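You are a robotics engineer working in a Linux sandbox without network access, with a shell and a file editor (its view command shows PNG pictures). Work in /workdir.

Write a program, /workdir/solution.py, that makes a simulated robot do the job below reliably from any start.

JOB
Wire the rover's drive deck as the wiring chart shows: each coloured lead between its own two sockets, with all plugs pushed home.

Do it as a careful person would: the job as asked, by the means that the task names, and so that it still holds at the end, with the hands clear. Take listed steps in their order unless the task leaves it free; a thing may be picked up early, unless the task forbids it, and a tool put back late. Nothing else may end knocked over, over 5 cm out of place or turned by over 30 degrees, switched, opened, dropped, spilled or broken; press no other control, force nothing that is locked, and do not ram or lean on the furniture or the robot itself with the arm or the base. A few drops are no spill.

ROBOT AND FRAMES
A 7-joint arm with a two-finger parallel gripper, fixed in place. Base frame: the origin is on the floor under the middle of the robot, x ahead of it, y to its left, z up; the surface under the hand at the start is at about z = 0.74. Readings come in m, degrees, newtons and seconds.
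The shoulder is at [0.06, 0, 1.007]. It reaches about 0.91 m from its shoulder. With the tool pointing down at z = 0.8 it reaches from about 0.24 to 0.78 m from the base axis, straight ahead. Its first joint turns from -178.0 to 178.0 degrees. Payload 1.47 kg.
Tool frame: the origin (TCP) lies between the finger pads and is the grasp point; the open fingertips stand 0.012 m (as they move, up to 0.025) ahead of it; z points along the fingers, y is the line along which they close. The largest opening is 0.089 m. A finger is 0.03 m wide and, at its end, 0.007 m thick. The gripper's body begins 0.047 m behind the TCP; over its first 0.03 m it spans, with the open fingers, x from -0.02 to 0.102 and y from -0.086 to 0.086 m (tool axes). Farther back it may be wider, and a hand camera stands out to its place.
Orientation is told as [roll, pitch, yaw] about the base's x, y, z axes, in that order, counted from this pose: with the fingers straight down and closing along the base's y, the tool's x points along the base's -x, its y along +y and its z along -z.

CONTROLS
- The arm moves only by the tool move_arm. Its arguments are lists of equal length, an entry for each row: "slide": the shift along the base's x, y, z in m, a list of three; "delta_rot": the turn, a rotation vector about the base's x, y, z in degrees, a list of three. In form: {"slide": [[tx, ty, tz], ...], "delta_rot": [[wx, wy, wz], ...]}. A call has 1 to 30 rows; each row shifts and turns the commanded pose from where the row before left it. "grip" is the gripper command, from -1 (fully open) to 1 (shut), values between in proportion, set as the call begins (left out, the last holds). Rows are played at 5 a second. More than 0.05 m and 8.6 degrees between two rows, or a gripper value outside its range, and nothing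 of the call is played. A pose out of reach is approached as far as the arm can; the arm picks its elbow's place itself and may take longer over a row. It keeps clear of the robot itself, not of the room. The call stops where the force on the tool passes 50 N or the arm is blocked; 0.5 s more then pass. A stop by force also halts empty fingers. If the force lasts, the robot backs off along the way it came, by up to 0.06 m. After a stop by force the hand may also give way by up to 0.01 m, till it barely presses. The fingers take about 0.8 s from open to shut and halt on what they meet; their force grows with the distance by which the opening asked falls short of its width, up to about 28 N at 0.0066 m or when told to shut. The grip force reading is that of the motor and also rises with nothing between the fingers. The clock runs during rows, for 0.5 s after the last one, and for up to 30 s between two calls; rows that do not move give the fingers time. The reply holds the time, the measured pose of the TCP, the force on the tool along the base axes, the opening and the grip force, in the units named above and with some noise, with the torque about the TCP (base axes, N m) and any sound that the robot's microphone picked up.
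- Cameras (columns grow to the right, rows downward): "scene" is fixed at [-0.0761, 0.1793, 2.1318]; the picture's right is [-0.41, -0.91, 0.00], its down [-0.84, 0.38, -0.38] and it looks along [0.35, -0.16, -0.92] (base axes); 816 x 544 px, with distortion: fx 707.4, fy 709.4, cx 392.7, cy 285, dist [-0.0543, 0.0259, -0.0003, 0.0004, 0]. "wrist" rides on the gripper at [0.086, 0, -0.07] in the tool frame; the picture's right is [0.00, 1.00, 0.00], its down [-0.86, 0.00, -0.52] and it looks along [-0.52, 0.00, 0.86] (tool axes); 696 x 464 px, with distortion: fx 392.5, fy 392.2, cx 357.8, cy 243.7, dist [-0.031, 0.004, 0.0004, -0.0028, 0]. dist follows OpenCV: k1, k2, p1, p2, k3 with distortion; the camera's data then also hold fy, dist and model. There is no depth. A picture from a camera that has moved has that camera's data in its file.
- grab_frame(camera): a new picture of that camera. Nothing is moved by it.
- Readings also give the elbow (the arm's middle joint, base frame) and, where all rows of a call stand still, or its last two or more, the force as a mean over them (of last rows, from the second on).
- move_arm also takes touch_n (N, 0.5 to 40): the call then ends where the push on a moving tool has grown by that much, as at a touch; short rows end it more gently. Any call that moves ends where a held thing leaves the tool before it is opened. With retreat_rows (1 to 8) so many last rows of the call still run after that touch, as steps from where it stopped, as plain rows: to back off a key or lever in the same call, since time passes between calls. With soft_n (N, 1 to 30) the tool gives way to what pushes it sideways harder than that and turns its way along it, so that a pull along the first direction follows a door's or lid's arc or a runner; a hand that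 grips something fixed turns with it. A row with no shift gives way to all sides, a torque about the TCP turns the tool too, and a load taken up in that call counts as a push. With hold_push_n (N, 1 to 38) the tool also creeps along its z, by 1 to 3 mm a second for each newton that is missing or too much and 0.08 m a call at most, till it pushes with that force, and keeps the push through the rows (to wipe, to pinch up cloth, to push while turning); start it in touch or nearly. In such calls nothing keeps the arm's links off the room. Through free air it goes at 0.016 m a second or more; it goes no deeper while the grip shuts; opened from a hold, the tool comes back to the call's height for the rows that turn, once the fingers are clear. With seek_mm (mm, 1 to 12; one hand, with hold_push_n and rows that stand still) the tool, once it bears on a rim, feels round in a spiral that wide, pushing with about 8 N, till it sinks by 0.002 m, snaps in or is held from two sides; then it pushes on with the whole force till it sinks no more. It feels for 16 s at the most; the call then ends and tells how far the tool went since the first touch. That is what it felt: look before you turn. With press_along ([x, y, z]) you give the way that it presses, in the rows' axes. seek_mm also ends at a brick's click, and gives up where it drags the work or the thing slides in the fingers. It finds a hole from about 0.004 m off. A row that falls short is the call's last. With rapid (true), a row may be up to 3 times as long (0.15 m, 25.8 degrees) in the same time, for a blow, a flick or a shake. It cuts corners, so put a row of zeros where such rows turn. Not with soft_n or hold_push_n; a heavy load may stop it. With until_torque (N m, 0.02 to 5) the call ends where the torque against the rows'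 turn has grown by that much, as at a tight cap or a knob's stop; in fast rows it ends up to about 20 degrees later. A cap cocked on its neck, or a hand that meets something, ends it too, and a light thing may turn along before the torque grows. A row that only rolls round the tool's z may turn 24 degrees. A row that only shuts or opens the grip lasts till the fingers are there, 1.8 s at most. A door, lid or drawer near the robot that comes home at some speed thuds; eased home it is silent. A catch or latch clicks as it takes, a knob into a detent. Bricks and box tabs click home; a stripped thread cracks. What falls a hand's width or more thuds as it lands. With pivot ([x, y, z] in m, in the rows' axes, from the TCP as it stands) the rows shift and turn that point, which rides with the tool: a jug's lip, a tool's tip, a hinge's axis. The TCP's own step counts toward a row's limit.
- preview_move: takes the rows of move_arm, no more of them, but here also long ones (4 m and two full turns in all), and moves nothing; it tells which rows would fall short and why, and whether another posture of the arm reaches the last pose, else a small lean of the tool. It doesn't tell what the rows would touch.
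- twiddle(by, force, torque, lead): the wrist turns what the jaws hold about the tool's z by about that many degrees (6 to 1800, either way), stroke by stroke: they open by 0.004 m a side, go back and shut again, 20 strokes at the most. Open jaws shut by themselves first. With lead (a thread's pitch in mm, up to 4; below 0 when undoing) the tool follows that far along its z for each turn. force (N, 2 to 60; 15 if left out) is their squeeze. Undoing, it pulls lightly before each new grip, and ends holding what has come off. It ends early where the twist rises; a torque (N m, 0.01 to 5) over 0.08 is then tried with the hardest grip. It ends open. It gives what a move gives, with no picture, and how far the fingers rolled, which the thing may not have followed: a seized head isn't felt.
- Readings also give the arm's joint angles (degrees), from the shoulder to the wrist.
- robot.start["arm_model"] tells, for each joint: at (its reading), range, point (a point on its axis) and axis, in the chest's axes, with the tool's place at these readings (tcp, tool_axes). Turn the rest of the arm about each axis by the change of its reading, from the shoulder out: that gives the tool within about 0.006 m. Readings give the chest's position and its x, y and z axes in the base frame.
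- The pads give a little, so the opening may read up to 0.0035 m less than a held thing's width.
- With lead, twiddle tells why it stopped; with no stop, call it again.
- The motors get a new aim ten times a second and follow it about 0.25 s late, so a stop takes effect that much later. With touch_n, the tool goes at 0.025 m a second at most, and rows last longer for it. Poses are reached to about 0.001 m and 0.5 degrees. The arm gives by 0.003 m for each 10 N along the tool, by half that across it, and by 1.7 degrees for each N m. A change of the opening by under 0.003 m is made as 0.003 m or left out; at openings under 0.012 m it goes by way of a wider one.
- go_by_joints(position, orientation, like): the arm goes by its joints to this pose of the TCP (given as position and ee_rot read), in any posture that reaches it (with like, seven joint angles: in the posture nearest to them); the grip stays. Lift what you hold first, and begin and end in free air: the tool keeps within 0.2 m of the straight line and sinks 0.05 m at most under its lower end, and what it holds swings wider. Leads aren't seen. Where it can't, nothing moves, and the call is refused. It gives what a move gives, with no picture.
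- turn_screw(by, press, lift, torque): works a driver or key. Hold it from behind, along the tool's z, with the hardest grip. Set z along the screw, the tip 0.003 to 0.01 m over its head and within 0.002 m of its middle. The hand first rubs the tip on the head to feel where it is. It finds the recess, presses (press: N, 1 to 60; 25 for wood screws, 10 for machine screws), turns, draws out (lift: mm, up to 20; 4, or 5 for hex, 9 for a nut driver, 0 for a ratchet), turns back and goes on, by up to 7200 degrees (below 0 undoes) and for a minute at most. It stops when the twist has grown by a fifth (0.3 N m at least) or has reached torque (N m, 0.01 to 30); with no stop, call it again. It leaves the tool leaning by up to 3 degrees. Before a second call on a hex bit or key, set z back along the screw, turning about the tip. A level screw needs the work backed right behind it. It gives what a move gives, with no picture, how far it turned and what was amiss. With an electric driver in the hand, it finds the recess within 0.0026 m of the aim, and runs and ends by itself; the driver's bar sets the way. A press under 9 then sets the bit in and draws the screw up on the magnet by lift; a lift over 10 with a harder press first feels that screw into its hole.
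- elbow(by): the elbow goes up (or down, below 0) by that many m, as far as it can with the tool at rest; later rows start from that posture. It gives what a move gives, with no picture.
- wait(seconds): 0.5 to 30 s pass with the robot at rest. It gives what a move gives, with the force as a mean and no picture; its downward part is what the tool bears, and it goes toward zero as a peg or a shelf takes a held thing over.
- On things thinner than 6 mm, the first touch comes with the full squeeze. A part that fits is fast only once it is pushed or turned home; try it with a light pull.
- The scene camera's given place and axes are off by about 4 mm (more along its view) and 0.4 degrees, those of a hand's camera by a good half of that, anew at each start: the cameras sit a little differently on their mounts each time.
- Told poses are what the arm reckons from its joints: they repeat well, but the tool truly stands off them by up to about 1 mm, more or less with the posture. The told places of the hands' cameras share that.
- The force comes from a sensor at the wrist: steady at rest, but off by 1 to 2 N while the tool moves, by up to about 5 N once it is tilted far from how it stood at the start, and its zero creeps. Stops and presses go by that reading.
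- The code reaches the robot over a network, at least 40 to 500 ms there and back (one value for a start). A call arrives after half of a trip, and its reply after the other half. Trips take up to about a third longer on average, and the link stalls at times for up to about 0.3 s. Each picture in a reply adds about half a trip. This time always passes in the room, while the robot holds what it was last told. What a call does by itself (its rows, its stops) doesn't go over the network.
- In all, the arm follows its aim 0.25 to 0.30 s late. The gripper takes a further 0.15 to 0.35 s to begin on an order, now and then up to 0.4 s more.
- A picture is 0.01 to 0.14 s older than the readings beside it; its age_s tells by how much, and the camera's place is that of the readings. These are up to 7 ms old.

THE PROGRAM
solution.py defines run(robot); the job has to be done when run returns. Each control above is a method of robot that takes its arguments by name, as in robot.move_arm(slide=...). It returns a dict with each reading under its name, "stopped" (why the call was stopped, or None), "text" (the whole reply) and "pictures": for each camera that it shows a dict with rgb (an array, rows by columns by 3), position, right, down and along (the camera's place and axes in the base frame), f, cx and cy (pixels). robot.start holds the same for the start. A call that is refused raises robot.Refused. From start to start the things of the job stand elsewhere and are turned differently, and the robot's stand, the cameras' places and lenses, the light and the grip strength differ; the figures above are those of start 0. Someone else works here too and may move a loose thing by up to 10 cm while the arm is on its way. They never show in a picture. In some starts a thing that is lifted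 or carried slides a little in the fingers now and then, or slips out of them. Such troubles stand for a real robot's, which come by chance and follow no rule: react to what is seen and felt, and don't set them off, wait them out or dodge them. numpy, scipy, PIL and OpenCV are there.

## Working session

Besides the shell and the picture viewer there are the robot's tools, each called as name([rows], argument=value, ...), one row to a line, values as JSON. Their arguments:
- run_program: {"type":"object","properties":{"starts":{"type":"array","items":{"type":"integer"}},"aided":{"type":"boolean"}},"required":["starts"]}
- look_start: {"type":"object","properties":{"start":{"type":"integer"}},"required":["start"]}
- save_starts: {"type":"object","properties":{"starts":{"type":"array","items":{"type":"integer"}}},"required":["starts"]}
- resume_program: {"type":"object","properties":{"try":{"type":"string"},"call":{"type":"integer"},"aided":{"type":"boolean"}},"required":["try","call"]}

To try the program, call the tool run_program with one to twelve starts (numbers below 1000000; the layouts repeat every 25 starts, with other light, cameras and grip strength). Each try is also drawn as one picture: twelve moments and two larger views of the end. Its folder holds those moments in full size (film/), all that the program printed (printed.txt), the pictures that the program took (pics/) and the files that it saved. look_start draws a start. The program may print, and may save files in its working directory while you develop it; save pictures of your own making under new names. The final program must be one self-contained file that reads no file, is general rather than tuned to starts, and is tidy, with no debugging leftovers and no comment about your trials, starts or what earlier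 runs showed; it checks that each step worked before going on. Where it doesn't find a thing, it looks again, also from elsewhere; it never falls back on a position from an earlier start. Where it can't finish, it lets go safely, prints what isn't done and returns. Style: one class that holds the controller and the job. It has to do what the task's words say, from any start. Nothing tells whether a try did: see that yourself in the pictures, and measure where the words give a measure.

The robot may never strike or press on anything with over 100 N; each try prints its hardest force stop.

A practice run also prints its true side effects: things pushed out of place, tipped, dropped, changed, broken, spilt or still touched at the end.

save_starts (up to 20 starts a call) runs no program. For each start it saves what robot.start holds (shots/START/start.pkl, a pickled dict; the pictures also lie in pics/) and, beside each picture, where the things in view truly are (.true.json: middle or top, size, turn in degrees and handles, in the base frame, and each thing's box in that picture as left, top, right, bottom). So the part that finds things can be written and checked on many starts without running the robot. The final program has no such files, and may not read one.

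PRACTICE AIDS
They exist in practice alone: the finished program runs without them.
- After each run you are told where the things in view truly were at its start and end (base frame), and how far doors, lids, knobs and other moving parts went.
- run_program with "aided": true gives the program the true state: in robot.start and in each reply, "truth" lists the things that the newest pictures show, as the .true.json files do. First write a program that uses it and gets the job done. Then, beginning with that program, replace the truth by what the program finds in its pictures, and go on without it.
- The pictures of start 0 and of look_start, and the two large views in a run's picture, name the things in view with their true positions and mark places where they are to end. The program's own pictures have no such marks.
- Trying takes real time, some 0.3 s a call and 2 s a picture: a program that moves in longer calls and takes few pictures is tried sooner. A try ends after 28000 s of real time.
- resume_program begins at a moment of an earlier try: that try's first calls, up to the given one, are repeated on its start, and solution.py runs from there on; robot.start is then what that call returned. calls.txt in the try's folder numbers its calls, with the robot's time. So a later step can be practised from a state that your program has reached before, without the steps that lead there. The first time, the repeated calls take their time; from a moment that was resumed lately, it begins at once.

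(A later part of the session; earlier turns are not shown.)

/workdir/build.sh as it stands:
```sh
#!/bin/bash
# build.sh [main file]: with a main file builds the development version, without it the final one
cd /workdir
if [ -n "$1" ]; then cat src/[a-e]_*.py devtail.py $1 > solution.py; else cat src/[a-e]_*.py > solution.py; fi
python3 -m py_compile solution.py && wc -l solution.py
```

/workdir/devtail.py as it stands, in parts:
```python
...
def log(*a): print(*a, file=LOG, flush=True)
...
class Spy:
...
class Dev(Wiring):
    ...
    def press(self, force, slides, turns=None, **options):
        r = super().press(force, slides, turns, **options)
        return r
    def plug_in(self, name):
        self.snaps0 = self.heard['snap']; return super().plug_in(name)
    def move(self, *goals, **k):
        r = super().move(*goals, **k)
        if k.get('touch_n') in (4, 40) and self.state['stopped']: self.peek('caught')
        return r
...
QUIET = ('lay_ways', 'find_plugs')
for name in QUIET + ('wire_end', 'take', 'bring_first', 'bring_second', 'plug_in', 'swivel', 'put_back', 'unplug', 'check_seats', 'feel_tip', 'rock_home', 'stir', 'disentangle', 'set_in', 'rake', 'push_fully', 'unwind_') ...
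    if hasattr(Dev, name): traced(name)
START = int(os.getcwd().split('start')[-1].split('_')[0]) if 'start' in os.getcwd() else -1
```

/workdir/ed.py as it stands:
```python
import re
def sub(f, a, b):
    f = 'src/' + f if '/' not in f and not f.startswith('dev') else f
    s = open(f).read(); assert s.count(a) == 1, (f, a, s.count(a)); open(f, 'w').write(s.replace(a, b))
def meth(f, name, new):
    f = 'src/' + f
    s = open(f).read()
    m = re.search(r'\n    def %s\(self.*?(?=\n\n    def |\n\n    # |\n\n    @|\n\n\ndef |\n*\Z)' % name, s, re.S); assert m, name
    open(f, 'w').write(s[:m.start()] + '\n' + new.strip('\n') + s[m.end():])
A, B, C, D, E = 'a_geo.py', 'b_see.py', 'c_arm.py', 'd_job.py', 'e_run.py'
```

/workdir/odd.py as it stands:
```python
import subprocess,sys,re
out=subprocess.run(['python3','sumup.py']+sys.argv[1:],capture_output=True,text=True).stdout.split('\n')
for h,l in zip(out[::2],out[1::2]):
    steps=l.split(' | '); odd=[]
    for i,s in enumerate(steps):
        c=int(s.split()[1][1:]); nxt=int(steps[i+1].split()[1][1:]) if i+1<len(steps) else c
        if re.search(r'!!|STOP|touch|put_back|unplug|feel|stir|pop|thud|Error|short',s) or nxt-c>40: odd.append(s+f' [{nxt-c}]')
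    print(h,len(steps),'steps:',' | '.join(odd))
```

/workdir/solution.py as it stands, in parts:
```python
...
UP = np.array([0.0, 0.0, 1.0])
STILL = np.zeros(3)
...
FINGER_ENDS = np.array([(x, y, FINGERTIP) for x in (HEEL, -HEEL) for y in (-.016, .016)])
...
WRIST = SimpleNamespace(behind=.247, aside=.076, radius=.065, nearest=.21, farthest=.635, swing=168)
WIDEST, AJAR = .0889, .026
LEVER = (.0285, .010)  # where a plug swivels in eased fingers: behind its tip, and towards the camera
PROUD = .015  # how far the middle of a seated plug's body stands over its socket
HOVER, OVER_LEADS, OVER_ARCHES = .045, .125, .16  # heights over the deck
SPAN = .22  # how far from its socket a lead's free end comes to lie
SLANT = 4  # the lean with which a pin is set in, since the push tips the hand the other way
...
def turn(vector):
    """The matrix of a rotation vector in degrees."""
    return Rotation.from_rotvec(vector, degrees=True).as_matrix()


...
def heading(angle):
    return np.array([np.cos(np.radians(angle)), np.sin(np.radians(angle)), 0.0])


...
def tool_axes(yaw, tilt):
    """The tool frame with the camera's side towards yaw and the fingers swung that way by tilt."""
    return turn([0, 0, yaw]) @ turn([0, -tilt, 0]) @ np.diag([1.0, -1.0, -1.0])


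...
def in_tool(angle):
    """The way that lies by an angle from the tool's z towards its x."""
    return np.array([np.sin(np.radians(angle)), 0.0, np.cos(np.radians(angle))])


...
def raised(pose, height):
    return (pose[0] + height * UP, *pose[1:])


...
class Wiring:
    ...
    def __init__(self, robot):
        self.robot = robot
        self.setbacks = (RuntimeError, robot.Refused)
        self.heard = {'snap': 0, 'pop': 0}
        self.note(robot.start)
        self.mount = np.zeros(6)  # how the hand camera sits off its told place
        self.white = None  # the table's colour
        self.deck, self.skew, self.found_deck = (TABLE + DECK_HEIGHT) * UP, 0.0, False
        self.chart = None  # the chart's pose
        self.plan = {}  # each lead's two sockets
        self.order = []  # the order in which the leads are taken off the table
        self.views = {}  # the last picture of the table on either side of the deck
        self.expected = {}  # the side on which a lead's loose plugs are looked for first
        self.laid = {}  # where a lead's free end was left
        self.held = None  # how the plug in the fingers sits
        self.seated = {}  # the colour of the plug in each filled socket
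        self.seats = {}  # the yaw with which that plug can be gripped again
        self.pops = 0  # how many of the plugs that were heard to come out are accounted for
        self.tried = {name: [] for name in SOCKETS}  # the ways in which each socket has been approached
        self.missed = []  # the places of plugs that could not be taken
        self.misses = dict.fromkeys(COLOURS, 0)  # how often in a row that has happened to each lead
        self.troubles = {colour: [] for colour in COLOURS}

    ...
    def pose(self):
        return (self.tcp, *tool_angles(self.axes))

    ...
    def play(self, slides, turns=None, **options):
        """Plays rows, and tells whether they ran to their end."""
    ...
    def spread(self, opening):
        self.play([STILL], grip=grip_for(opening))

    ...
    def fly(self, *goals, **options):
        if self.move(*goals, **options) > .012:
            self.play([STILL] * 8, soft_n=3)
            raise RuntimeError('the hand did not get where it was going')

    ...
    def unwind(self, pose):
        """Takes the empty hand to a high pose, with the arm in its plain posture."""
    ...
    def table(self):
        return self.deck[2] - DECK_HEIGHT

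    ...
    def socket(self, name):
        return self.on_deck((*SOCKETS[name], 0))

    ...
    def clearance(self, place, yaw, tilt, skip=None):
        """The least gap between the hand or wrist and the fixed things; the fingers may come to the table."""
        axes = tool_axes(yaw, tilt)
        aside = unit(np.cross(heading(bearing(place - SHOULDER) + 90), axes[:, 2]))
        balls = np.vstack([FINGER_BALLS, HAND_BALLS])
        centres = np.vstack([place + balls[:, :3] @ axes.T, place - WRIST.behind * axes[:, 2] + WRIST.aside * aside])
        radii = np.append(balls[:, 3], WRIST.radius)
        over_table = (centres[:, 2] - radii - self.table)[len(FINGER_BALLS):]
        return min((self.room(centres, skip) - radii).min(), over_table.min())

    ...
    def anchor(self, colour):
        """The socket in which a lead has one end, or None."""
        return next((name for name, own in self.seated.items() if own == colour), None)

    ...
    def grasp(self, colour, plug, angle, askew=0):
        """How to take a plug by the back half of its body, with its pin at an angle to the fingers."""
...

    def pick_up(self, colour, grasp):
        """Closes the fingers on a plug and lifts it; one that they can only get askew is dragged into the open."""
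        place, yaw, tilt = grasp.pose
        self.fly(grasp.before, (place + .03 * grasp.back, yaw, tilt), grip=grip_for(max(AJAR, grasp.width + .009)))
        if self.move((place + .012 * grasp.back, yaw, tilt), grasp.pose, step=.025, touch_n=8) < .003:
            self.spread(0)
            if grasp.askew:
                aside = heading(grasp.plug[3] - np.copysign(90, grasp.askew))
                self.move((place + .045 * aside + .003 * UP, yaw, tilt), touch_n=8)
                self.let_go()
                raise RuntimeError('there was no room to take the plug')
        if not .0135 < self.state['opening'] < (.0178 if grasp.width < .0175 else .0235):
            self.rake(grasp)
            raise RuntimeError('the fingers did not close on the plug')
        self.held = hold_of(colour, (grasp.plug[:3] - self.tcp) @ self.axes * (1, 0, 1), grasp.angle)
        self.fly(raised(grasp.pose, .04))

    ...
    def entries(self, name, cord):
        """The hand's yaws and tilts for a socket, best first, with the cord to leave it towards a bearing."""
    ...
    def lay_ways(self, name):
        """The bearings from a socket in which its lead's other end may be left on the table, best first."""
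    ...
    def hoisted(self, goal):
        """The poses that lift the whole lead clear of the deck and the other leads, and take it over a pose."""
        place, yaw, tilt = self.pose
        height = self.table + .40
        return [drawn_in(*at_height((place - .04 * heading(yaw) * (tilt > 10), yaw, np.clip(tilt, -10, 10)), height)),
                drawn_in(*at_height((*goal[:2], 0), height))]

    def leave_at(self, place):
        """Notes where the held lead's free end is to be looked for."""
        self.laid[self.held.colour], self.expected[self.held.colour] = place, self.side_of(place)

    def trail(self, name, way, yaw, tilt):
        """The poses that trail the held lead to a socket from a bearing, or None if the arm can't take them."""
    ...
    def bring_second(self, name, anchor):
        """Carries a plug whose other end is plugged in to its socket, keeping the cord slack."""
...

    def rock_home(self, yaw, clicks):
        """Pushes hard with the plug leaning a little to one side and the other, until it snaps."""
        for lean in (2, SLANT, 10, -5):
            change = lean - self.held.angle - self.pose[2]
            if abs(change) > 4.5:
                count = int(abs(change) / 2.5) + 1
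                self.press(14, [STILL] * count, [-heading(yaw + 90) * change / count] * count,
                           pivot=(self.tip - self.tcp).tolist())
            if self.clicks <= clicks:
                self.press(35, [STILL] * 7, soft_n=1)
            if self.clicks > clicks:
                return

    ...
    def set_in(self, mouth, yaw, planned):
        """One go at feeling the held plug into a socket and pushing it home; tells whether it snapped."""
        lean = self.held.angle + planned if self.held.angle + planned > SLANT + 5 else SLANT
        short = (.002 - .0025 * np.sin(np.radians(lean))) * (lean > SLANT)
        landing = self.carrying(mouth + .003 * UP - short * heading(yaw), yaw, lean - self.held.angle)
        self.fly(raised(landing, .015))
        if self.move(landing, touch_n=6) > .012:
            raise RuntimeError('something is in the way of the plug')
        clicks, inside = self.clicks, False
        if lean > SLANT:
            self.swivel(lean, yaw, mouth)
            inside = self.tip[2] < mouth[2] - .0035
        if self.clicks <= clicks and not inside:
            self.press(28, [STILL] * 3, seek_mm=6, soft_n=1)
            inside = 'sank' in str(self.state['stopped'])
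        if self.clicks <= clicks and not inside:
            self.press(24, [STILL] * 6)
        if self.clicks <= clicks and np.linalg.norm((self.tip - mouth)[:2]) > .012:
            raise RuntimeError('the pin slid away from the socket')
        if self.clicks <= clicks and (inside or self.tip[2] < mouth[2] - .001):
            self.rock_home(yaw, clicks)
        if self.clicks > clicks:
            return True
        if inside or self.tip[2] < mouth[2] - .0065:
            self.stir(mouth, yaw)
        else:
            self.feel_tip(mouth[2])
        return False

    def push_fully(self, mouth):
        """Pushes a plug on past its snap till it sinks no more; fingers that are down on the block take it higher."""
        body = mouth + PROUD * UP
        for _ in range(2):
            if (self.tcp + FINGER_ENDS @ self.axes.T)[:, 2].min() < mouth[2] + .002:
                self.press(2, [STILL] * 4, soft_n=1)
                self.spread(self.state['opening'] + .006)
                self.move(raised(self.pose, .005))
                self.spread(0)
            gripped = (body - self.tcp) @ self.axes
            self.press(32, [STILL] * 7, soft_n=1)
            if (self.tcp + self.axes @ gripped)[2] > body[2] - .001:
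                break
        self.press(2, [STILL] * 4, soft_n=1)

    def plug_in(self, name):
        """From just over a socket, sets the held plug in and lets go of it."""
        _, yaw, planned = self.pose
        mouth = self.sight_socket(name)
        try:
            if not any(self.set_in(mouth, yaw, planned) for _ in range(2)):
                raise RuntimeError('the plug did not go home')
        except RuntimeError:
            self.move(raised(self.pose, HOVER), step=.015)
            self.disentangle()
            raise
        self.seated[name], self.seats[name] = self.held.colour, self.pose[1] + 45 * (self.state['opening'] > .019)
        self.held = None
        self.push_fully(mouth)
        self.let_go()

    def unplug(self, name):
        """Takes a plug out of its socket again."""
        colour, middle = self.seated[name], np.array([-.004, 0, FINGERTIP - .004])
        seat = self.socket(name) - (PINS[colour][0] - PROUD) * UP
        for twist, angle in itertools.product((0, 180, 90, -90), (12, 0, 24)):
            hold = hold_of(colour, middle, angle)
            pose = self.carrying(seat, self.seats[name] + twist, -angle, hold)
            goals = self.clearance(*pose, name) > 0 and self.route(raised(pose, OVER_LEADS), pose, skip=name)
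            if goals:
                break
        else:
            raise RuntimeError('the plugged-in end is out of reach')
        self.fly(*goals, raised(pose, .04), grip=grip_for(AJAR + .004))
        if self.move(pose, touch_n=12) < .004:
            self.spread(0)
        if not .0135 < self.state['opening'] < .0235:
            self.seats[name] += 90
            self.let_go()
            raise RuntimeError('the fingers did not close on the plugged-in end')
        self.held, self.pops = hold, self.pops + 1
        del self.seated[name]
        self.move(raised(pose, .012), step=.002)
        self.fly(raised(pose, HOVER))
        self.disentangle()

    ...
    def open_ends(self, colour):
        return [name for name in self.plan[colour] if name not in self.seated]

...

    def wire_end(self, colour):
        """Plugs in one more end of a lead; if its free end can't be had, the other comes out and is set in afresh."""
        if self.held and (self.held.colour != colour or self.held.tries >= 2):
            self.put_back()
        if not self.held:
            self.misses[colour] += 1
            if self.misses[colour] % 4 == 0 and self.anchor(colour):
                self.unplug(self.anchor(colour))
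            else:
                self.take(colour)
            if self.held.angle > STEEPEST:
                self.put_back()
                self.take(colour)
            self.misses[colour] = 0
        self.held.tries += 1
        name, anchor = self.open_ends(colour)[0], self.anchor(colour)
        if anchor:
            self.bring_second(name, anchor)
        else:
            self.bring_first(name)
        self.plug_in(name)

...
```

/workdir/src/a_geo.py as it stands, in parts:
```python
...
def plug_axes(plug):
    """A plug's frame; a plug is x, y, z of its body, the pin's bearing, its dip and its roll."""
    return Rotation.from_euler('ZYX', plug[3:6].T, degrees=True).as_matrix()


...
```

```bash
cd /workdir && cp -r src old/src_b && python3 - <<'E'
from ed import *
sub(A,"WIDEST, AJAR = .0889, .026\n","WIDEST, AJAR = .0889, .026\nTHINNEST, FLAT, ASKEW = .0135, .0178, .0235  # openings on a plug: the least, the most on its faces and on its edges\n".replace('ASKEW','EDGES'))
sub(C,'''        """The least gap between the hand or wrist and the fixed things; the fingers may come to the table."""
        axes = tool_axes(yaw, tilt)
''','''        return self.gap(place, tool_axes(yaw, tilt), skip)

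    def gap(self, place, axes, skip=None):
        """The least gap between the hand or wrist and the fixed things; the fingers may come to the table."""
''')
sub(C,"        self.pops = 0  #","        self.unplugged = []  # the sockets from which a plug had to be taken out again\n        self.pops = 0  #")
sub(D,'''    def pick_up(self, colour, grasp):''','''    def square_up(self, grasp):
        """Takes a plug that is held by its edges anew, with the hand rolled about the pin, so that it turns flat."""
        pin, middle = self.axes @ in_tool(grasp.angle), grasp.plug[:3]
        for roll in np.outer((24, -24), pin) * np.copysign(1, grasp.plug[5]):
            pivot, rolled = middle - self.tcp, turn(roll)
            if FLAT < self.state['opening'] < EDGES and self.gap(middle - rolled @ pivot, rolled @ self.axes) > -.004:
                self.spread(AJAR + .002)
                self.play([STILL] * 5, [roll / 4] * 4 + [STILL], pivot=pivot.tolist(), touch_n=6)
                self.spread(0)
                self.move(grasp.pose)

    def pick_up(self, colour, grasp):''')
sub(D,'''        if not .0135 < self.state['opening'] < (.0178 if grasp.width < .0175 else .0235):
''','''        rolled = grasp.width > .0175
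        if rolled:
            self.square_up(grasp)
        if not THINNEST < self.state['opening'] < (EDGES if rolled else FLAT):
''')
sub(D,"        if not .0135 < self.state['opening'] < .0235:","        if not THINNEST < self.state['opening'] < EDGES:")
meth(D,'bring_first','''
    def bring_first(self, names):
        """Lifts the whole lead and trails it to the first socket in reach, leaving its other end on the table."""
        for name, (ways, yaws) in itertools.product(names, ((2, 2), (10, 4))):
            for way in self.lay_ways(name)[:ways]:
                for yaw, tilt in self.entries(name, way)[:yaws]:
                    goals = self.trail(name, way, yaw, tilt)
                    if goals:
                        self.tried[name].append(SimpleNamespace(yaw=yaw, way=way))
                        self.leave_at(self.socket(name) + SPAN * heading(way))
                        self.fly(*goals)
                        return name
            self.unwind(self.hoisted(self.pose)[0])
        raise RuntimeError('the socket is out of reach')
''')
sub(D,'''    def rock_home(self, yaw, clicks):
        """Pushes hard with the plug leaning a little to one side and the other, until it snaps."""
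        for lean in (2, SLANT, 10, -5):
''','''    def aground(self, mouth):
        """Whether the fingers have come down on a socket's block."""
        return (self.tcp + FINGER_ENDS @ self.axes.T)[:, 2].min() < mouth[2] + .002

    def grip_higher(self):
        """Takes a plug that stands in its socket farther back."""
        self.spread(self.state['opening'] + .006)
        self.move(raised(self.pose, .005))
        self.spread(0)

    def mend_grip(self, mouth):
        """For a plug that has slid back in the fingers: takes it higher if its pin is held from two sides."""
        self.press(2, [STILL] * 7, soft_n=1)
        aside, pushes = self.axes[:, 1], []
        for shift in (.001, -.002, .001):
            self.play([shift * aside] * 2 + [STILL] * 2)
            pushes.append(self.force @ aside)
        if pushes[1] - pushes[0] < 10:
            self.held.tries += 2
            raise RuntimeError('the plug has shifted in the fingers')
        self.grip_higher()
        self.held.tip, self.held.angle = (mouth - .007 * UP - self.tcp) @ self.axes * (1, 0, 1), -self.pose[2]

    def rock_home(self, mouth, yaw, clicks):
        """Pushes hard with the plug leaning a little to one side and the other, until it snaps."""
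        for lean in (2, SLANT, 10, -5):
            if self.aground(mouth):
                self.mend_grip(mouth)
''')
sub(D,"            self.rock_home(yaw, clicks)","            self.rock_home(mouth, yaw, clicks)")
sub(D,'''            if (self.tcp + FINGER_ENDS @ self.axes.T)[:, 2].min() < mouth[2] + .002:
                self.press(2, [STILL] * 4, soft_n=1)
                self.spread(self.state['opening'] + .006)
                self.move(raised(self.pose, .005))
                self.spread(0)
''','''            if self.aground(mouth):
                self.press(2, [STILL] * 4, soft_n=1)
                self.grip_higher()
''')
sub(D,"self.pose[1] + 45 * (self.state['opening'] > .019)","self.pose[1] + 45 * (self.state['opening'] > FLAT)")
sub(D,"        del self.seated[name]\n","        self.unplugged.append(name)\n        del self.seated[name]\n")
import glob
F=[f[4:] for f in glob.glob('src/*.py') if 'def wire_end' in open(f).read()][0]
sub(F,'''        name, anchor = self.open_ends(colour)[0], self.anchor(colour)
        if anchor:
            self.bring_second(name, anchor)
        else:
            self.bring_first(name)
        self.plug_in(name)''','''        names, anchor = sorted(self.open_ends(colour), key=self.unplugged.count), self.anchor(colour)
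        if anchor:
            self.bring_second(names[0], anchor)
        self.plug_in(names[0] if anchor else self.bring_first(names))''')
sub(F,'''"""Plugs in one more end of a lead; if its free end can't be had, the other comes out and is set in afresh."""''','''"""Plugs in one more end of a lead; if its free end can't be had, the plugged-in one changes sockets."""''')
sub('devtail.py',"'rake', 'push_fully',","'rake', 'push_fully', 'square_up', 'mend_grip',")
E
./build.sh && grep -n "^THINNEST" solution.py && awk 'length>120' solution.py; sed -n 1,60p sumup.py
```

```text
1485 solution.py
74:THINNEST, FLAT, EDGES = .0135, .0178, .0235  # openings on a plug: the least, the most on its faces and on its edges
import sys,re,glob
for d in sorted(sum((glob.glob(f'/workdir/runs/{r}*') for r in sys.argv[1:]),[])):
    out=[];cur=None;n=0;pic=0;t=0
    for l in open(d+'/log.txt'):
        m=re.match(r'  (\d+) t(\d+)',l)
        if m: n=int(m.group(1)); t=m.group(2)
        m=re.match(r'   pic (\d+)',l)
        if m: pic=int(m.group(1))
        if l.startswith('wire_end ['): cur=[l.split()[1][1:4],f'c{n}']; out.append(cur)
        elif cur is None: continue
        elif l.startswith('plug_in ['): cur.append('>'+l.split()[1][1:-1])
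        elif l.startswith('swivel ['): cur.append('sw'+l.split()[1][1:].split('.')[0])
        elif ' !! ' in l and not l.startswith('wire_end'): cur.append(f"!!{l.split()[0]}:{l.split('!! ')[1].strip()[4:]}(c{n},p{pic})")
        elif 'heard' in l: cur.append(re.search(r'heard: (\w+)',l).group(1)+('' if 'seek=' in l else f'(c{n})'))
        elif 'stopped in' in l and 'sank' not in l: cur.append(('touch' if 'touc=' in l else 'STOP')+f'(c{n})')
        elif 'out of reach' in l and m is None and l.startswith('  '): cur.append(f'short(c{n})')
        elif re.match(r'(put_back|unplug|feel_tip|check_seats|stir|rock_home) \[',l): cur.append(l.split()[0])
        elif 'Error' in l: cur.append(l.strip())
    print('==',d.split('/')[-1],'t',t); print(' | '.join(' '.join(c) for c in out))
```

```bash
cd /workdir && cat > m_stress.py <<'E'
REDO = {0: ('orange', 'green'), 1: ('purple', 'pink'), 2: ('yellow', 'white'), 3: ('blue', 'red')}[START % 4]
class Stress(Dev):
    forced = ()
    def entries(self, name, cord):
        if name in '2367' and not self.anchor(self.held.colour) and not self.tried[name]:
            cord = cord + {'2': 45, '3': -45, '6': 25, '7': -40}[name]
        return super().entries(name, cord)
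    def pick_up(self, colour, grasp):
        if colour in ('red', 'white', 'pink') and self.anchor(colour) and not self.troubles[colour]:
            shift = .005 * plug_axes(grasp.plug)[:, 0] * (1, 1, 0)
            grasp.pose = (grasp.pose[0] + shift, *grasp.pose[1:]); grasp.plug = grasp.plug + np.append(shift, [0, 0, 0]); log('   DEEP')
        super().pick_up(colour, grasp)
    def wire_end(self, colour):
        if colour in REDO and self.anchor(colour) and colour not in self.forced and not self.held:
            self.forced += (colour,); self.misses[colour] = 3; log('   FORCED REDO', colour)
            if colour == REDO[0] and START % 8 < 4:
                self.troubles[colour] += ['forced'] * 6; raise RuntimeError('forced to wait')
        super().wire_end(colour)
def run(robot):
    w = Stress(Spy(robot))
    try: w.run()
    except Exception: log(traceback.format_exc()); print('CRASH')
    print(len(w.seated), w.heard)
E
sed -i 's/(put_back|unplug|feel_tip|check_seats|stir|rock_home)/(put_back|unplug|feel_tip|check_seats|stir|rock_home|square_up|mend_grip)/' sumup.py; sed -i 's/put_back|unplug|feel|stir/put_back|unplug|square|mend|feel|stir/' odd.py; ./build.sh m_stress.py
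```

```text
1588 solution.py
```

run_program(starts=[160,157,138,155], aided=true)

```text
start 160: the program ran to its end; ended at 1050 s after 592 calls; force stops 0; side effects: none; picture: runs/043_start160/film.png
truly, at the start (base frame, m): red lead middle [0.534, 0.334, 0.744]; red plug middle [0.398, 0.316, 0.748], turned -83.0 degrees; red plug middle [0.669, 0.351, 0.748], turned -83.0 degrees; yellow lead middle [0.538, -0.353, 0.744]; yellow plug middle [0.402, -0.368, 0.748], turned -87.0 degrees; yellow plug middle [0.674, -0.335, 0.748], turned -83.0 degrees; blue lead middle [0.422, 0.393, 0.744]; blue plug middle [0.285, 0.395, 0.748], turned -91.0 degrees; blue plug middle [0.559, 0.391, 0.748], turned -91.0 degrees; white lead middle [0.44, 0.188, 0.744]; white plug middle [0.303, 0.194, 0.748], turned -93.0 degrees; white plug middle [0.577, 0.182, 0.748], turned -93.0 degrees; green lead middle [0.453, -0.295, 0.744]; green plug middle [0.317, -0.306, 0.748], turned -86.0 degrees; green plug middle [0.59, -0.284, 0.748], turned -86.0 degrees; orange lead middle [0.534, 0.244, 0.744]
truly, at the end (base frame, m): red lead middle [0.461, 0.067, 0.858]; red plug middle [0.455, 0.105, 0.786], turned 178.0 degrees; red plug middle [0.465, 0.014, 0.786], turned 170.0 degrees; yellow lead middle [0.483, -0.022, 0.84]; yellow plug middle [0.533, -0.061, 0.787], turned 126.0 degrees; yellow plug middle [0.464, -0.033, 0.787], turned -166.0 degrees; blue lead middle [0.417, -0.141, 0.848]; blue plug middle [0.465, -0.08, 0.786], turned 169.0 degrees; blue plug middle [0.357, -0.172, 0.787], turned 137.0 degrees; white lead middle [0.527, -0.14, 0.842]; white plug middle [0.533, -0.173, 0.787], turned -108.0 degrees; white plug middle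 [0.465, -0.127, 0.786], turned -31.0 degrees; green lead middle [0.482, 0.043, 0.84]; green plug middle [0.533, 0.048, 0.786], turned 36.0 degrees; green plug middle [0.425, 0.014, 0.786], turned 47.0 degrees; orange lead middle [0.392, 0.012, 0.844]
16 of 16 plugs are home.
16 {'snap': 18, 'pop': 2}

start 157: the program ran to its end; ended at 1108 s after 673 calls; force stops 1, the hardest at 55 N; side effects: none; picture: runs/043_start157/film.png
truly, at the start (base frame, m): red lead middle [0.606, 0.334, 0.744]; red plug middle [0.47, 0.32, 0.748], turned -84.0 degrees; red plug middle [0.742, 0.348, 0.748], turned -84.0 degrees; yellow lead middle [0.657, -0.376, 0.744]; yellow plug middle [0.525, -0.411, 0.748], turned -76.0 degrees; yellow plug middle [0.788, -0.336, 0.748], turned -73.0 degrees; blue lead middle [0.528, 0.37, 0.744]; blue plug middle [0.392, 0.368, 0.748], turned -89.0 degrees; blue plug middle [0.665, 0.372, 0.748], turned -89.0 degrees; white lead middle [0.547, 0.2, 0.744]; white plug middle [0.41, 0.201, 0.748], turned -90.0 degrees; white plug middle [0.683, 0.199, 0.748], turned -90.0 degrees; green lead middle [0.535, -0.273, 0.744]; green plug middle [0.399, -0.255, 0.748], turned -97.0 degrees; green plug middle [0.67, -0.291, 0.748], turned -97.0 degrees; orange lead middle [0.614, 0.225, 0.744]
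truly, at the end (base frame, m): red lead middle [0.562, 0.07, 0.857]; red plug middle [0.555, 0.105, 0.786], turned 176.0 degrees; red plug middle [0.565, 0.014, 0.786], turned 168.0 degrees; yellow lead middle [0.596, -0.017, 0.835]; yellow plug middle [0.633, -0.063, 0.787], turned 25.0 degrees; yellow plug middle [0.565, -0.033, 0.786], turned -168.0 degrees; blue lead middle [0.502, -0.134, 0.826]; blue plug middle [0.457, -0.172, 0.786], turned -172.0 degrees; blue plug middle [0.564, -0.08, 0.787], turned 6.0 degrees; white lead middle [0.605, -0.158, 0.847]; white plug middle [0.565, -0.127, 0.786], turned 151.0 degrees; white plug middle [0.633, -0.172, 0.786], turned -180.0 degrees; green lead middle [0.584, 0.035, 0.857]; green plug middle [0.633, 0.048, 0.786], turned 153.0 degrees; green plug middle [0.525, 0.014, 0.786], turned 153.0 degrees; orange lead middle [0.482, 0.004, 0.857]
16 of 16 plugs are home.
16 {'snap': 20, 'pop': 4}

start 138: the program ran to its end; ended at 1213 s after 713 calls; force stops 1, the hardest at 51 N; side effects: none; picture: runs/043_start138/film.png
truly, at the start (base frame, m): red lead middle [0.538, 0.351, 0.744]; red plug middle [0.402, 0.36, 0.748], turned -94.0 degrees; red plug middle [0.675, 0.341, 0.748], turned -94.0 degrees; yellow lead middle [0.584, -0.343, 0.744]; yellow plug middle [0.447, -0.335, 0.748], turned -94.0 degrees; yellow plug middle [0.72, -0.352, 0.748], turned -94.0 degrees; blue lead middle [0.527, 0.413, 0.744]; blue plug middle [0.39, 0.412, 0.748], turned -90.0 degrees; blue plug middle [0.664, 0.413, 0.748], turned -90.0 degrees; white lead middle [0.482, 0.228, 0.744]; white plug middle [0.345, 0.23, 0.748], turned -91.0 degrees; white plug middle [0.619, 0.226, 0.748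], turned -91.0 degrees; green lead middle [0.483, -0.21, 0.744]; green plug middle [0.348, -0.187, 0.748], turned -101.0 degrees; green plug middle [0.618, -0.232, 0.748], turned -100.0 degrees; orange lead middle [0.5, 0.282, 0.744]
truly, at the end (base frame, m): red lead middle [0.522, 0.116, 0.856]; red plug middle [0.505, 0.155, 0.786], turned -132.0 degrees; red plug middle [0.515, 0.064, 0.786], turned 175.0 degrees; yellow lead middle [0.523, 0.01, 0.805]; yellow plug middle [0.583, -0.012, 0.787], turned 133.0 degrees; yellow plug middle [0.516, 0.018, 0.788], turned -73.0 degrees; blue lead middle [0.473, -0.089, 0.811]; blue plug middle [0.407, -0.122, 0.786], turned -49.0 degrees; blue plug middle [0.515, -0.03, 0.787], turned -33.0 degrees; white lead middle [0.559, -0.11, 0.826]; white plug middle [0.583, -0.122, 0.787], turned 166.0 degrees; white plug middle [0.515, -0.077, 0.787], turned 173.0 degrees; green lead middle [0.544, 0.073, 0.841]; green plug middle [0.583, 0.098, 0.786], turned 161.0 degrees; green plug middle [0.475, 0.064, 0.786], turned 144.0 degrees; orange lead middle [0.442, 0.071, 0.855]
16 of 16 plugs are home.
16 {'snap': 18, 'pop': 2}

start 155: the program ran to its end; ended at 1875 s after 1077 calls; force stops 0; side effects: none; picture: runs/043_start155/film.png
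truly, at the start (base frame, m): red lead middle [0.478, 0.344, 0.744]; red plug middle [0.341, 0.35, 0.748], turned -93.0 degrees; red plug middle [0.614, 0.338, 0.748], turned -93.0 degrees; yellow lead middle [0.469, -0.349, 0.744]; yellow plug middle [0.332, -0.354, 0.748], turned -88.0 degrees; yellow plug middle [0.605, -0.345, 0.748], turned -88.0 degrees; blue lead middle [0.49, 0.455, 0.744]; blue plug middle [0.355, 0.435, 0.748], turned -82.0 degrees; blue plug middle [0.626, 0.474, 0.748], turned -82.0 degrees; white lead middle [0.503, 0.22, 0.744]; white plug middle [0.367, 0.209, 0.748], turned -85.0 degrees; white plug middle [0.639, 0.232, 0.748], turned -85.0 degrees; green lead middle [0.562, -0.25, 0.744]; green plug middle [0.43, -0.212, 0.748], turned -106.0 degrees; green plug middle [0.694, -0.287, 0.748], turned -103.0 degrees; orange lead middle [0.568, 0.248, 0.744]
truly, at the end (base frame, m): red lead middle [0.51, 0.121, 0.858]; red plug middle [0.505, 0.155, 0.786], turned -177.0 degrees; red plug middle [0.515, 0.064, 0.786], turned 174.0 degrees; yellow lead middle [0.549, 0.035, 0.829]; yellow plug middle [0.583, -0.012, 0.786], turned 44.0 degrees; yellow plug middle [0.515, 0.017, 0.786], turned -163.0 degrees; blue lead middle [0.465, -0.083, 0.801]; blue plug middle [0.515, -0.03, 0.786], turned 88.0 degrees; blue plug middle [0.407, -0.122, 0.787], turned 43.0 degrees; white lead middle [0.517, -0.121, 0.802]; white plug middle [0.515, -0.076, 0.787], turned 140.0 degrees; white plug middle [0.582, -0.122, 0.787], turned -135.0 degrees; green lead middle [0.536, 0.094, 0.855]; green plug middle [0.583, 0.098, 0.786], turned 71.0 degrees; green plug middle [0.475, 0.064, 0.786], turned 145.0 degrees; orange lead middle [0.432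, 0.058, 0.857]
16 of 16 plugs are home.
16 {'snap': 18, 'pop': 2}
```

```bash
cd /workdir; ls; ls runs | tail -30; python3 odd.py 043 | head -150
```

```text
__pycache__
build.sh
cal.pkl
crop.py
dev.py
dev2.py
dev3.py
devtail.py
ed.py
geo.py
lefts.py
lib.py
lib2.py
m1.py
m2.py
m_deep.py
m_hoist.py
m_push.py
m_stress.py
mont.py
odd.py
old
pics
runs
shots
show.py
solution.py
src
start0
sumup.py
t_24.py
t_cal.py
t_chart0.py
t_col.py
t_corner.py
t_cross.py
t_dis.py
t_drift.py
t_edge.py
t_empty.py
t_fans.py
t_find.py
t_first.py
t_gap.py
t_hand.py
t_lay.py
t_loc.py
t_moved.py
t_pat.py
t_plan.py
t_purp.py
t_push.py
t_push2.py
t_roll.py
t_see.py
t_slide.py
t_sw.py
t_under.py
t_warm.py
t_z.py
v
038_start138
038_start139
038_start140
038_start141
038_start142
038_start143
038_start144
038_start145
038_start146
038_start147
038_start148
039_start144
040_start144
041_start144
042_start150
042_start151
042_start152
042_start153
042_start154
042_start155
042_start156
042_start157
042_start158
042_start159
042_start160
042_start174
043_start138
043_start155
043_start157
043_start160
== 043_start138 t 1213 24 steps: blu c127 >3 rock_home snap(c155) [42] | pur c230 !!take:e was no room to take the plug(c248,p41) [18] | pur c279 square_up touch(c293) >RM rock_home snap(c306) [33] | gre c362 touch(c399) !!take:fingers did not close on the plug(c402,p64) [40] | gre c402 touch(c414) !!take:fingers did not close on the plug(c417,p67) [15] | whi c451 unplug pop(c456) >LF snap [21] | whi c472 >4 rock_home mend_grip !!mend_grip:plug has shifted in the fingers(c495,p76) !!rock_home:plug has shifted in the fingers(c495,p76) !!set_in:plug has shifted in the fingers(c495,p76) !!plug_in:plug has shifted in the fingers(c497,p76) [25] | whi c497 put_back square_up >4 snap [35] | pin c532 >RADIO sw14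 rock_home mend_grip !!mend_grip:plug has shifted in the fingers(c560,p84) !!rock_home:plug has shifted in the fingers(c560,p84) !!set_in:plug has shifted in the fingers(c560,p84) !!plug_in:plug has shifted in the fingers(c562,p84) [30] | pin c562 put_back touch(c565) square_up >RADIO snap [31] | red c593 >BATTERY rock_home mend_grip !!mend_grip:plug has shifted in the fingers(c616,p92) !!rock_home:plug has shifted in the fingers(c616,p92) !!set_in:plug has shifted in the fingers(c616,p92) !!plug_in:plug has shifted in the fingers(c618,p92) [25] | red c618 put_back touch(c621) square_up >BATTERY snap [38] | yel c656 unplug pop(c662) >LM snap [21] | yel c677 square_up >2 rock_home snap(c701) check_seats [0]
== 043_start155 t 1875 33 steps: whi c131 thud(c149) >4 sw19 rock_home snap(c158) [41] | pur c257 square_up touch(c271) >RM snap [30] | yel c287 square_up >LM snap [29] | ora c316 touch(c329) >RR snap [39] | gre c355 touch(c366) !!take:fingers did not close on the plug(c369,p60) [14] | whi c406 >LF sw14 rock_home mend_grip !!mend_grip:plug has shifted in the fingers(c460,p72) !!rock_home:plug has shifted in the fingers(c460,p72) !!set_in:plug has shifted in the fingers(c460,p72) !!plug_in:plug has shifted in the fingers(c462,p72) [56] | whi c462 put_back touch(c505) square_up !!take:fingers did not close on the plug(c508,p79) [46] | whi c508 !!take:fingers did not close on the plug(c523,p82) [15] | pin c554 >RADIO rock_home mend_grip !!mend_grip:plug has shifted in the fingers(c577,p90) !!rock_home:plug has shifted in the fingers(c577,p90) !!set_in:plug has shifted in the fingers(c577,p90) !!plug_in:plug has shifted in the fingers(c579,p90) [25] | pin c579 put_back touch(c582) square_up >RADIO rock_home stir rock_home mend_grip !!mend_grip:plug has shifted in the fingers(c626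,p95) !!rock_home:plug has shifted in the fingers(c626,p95) !!set_in:plug has shifted in the fingers(c626,p95) !!plug_in:plug has shifted in the fingers(c628,p95) [49] | pin c628 put_back touch(c671) >RADIO rock_home stir rock_home mend_grip !!mend_grip:plug has shifted in the fingers(c699,p104) !!rock_home:plug has shifted in the fingers(c699,p104) !!set_in:plug has shifted in the fingers(c699,p104) touch(c701) !!plug_in:plug has shifted in the fingers(c704,p105) [76] | pin c704 put_back touch(c707) !!take:plug is out of reach(c714,p107) [10] | pin c714 !!take:plug is out of reach(c720,p109) [6] | pin c720 !!take:plug is out of reach(c726,p111) [6] | pin c726 unplug pop(c733) >RADIO rock_home snap(c744) [24] | pin c750 >8 sw29 rock_home mend_grip !!mend_grip:plug has shifted in the fingers(c781,p116) !!rock_home:plug has shifted in the fingers(c781,p116) !!set_in:plug has shifted in the fingers(c781,p116) !!plug_in:plug has shifted in the fingers(c783,p116) [33] | red c783 put_back touch(c786) >BATTERY snap [36] | blu c819 unplug pop(c824) >RF snap [20] | pin c872 >8 feel_tip sw43 rock_home stir !!plug_in:plug did not go home(c919,p131) [47] | pin c919 >8 rock_home stir rock_home stir !!plug_in:plug did not go home(c951,p134) [32] | pin c951 put_back touch(c954) >8 sw24 rock_home stir rock_home stir !!plug_in:plug did not go home(c1004,p140) [53] | pin c1004 >8 rock_home stir rock_home stir !!plug_in:plug did not go home(c1036,p143) [32] | pin c1036 put_back >8 rock_home snap(c1065) check_seats [0]
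== 043_start157 t 1108 24 steps: pur c244 unplug pop(c249) >RM snap [19] | yel c298 square_up >LM snap [29] | whi c402 square_up >LF snap [29] | pin c431 unplug pop(c437) touch(c438) touch(c441) touch(c444) touch(c447) touch(c450) touch(c453) !!disentangle:rd has caught on the hand(c455,p73) !!unplug:rd has caught on the hand(c455,p73) [24] | pin c455 touch(c456) touch(c459) touch(c462) touch(c465) touch(c468) touch(c471) !!disentangle:rd has caught on the hand(c473,p79) !!bring_first:rd has caught on the hand(c473,p79) [18] | pin c473 touch(c474) touch(c477) touch(c480) touch(c483) touch(c486) touch(c489) !!disentangle:rd has caught on the hand(c491,p85) !!bring_first:rd has caught on the hand(c491,p85) [18] | pin c491 put_back pop(c493) !!put_back:hand did not get where it was going(c494,p85) [3] | pin c494 put_back pop(c496) >RADIO snap check_seats [42] | pin c598 >8 sw13 rock_home snap(c624) touch(c633) [39]
== 043_start160 t 1050 20 steps: yel c285 square_up >LM snap [25] | gre c339 unplug pop(c344) >LR snap [21] | whi c389 square_up >LF rock_home mend_grip !!mend_grip:plug has shifted in the fingers(c412,p63) !!rock_home:plug has shifted in the fingers(c412,p63) !!set_in:plug has shifted in the fingers(c412,p63) !!plug_in:plug has shifted in the fingers(c414,p63) [25] | whi c414 put_back >LF snap [35] | pin c449 >RADIO rock_home mend_grip !!mend_grip:plug has shifted in the fingers(c472,p71) !!rock_home:plug has shifted in the fingers(c472,p71) !!set_in:plug has shifted in the fingers(c472,p71) !!plug_in:plug has shifted in the fingers(c474,p71) [25] | pin c474 put_back >RADIO snap [31] | ora c534 unplug pop(c540) >RR snap [20] | ora c554 >6 sw34 rock_home snap(c577) touch(c582) check_seats [0]
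```

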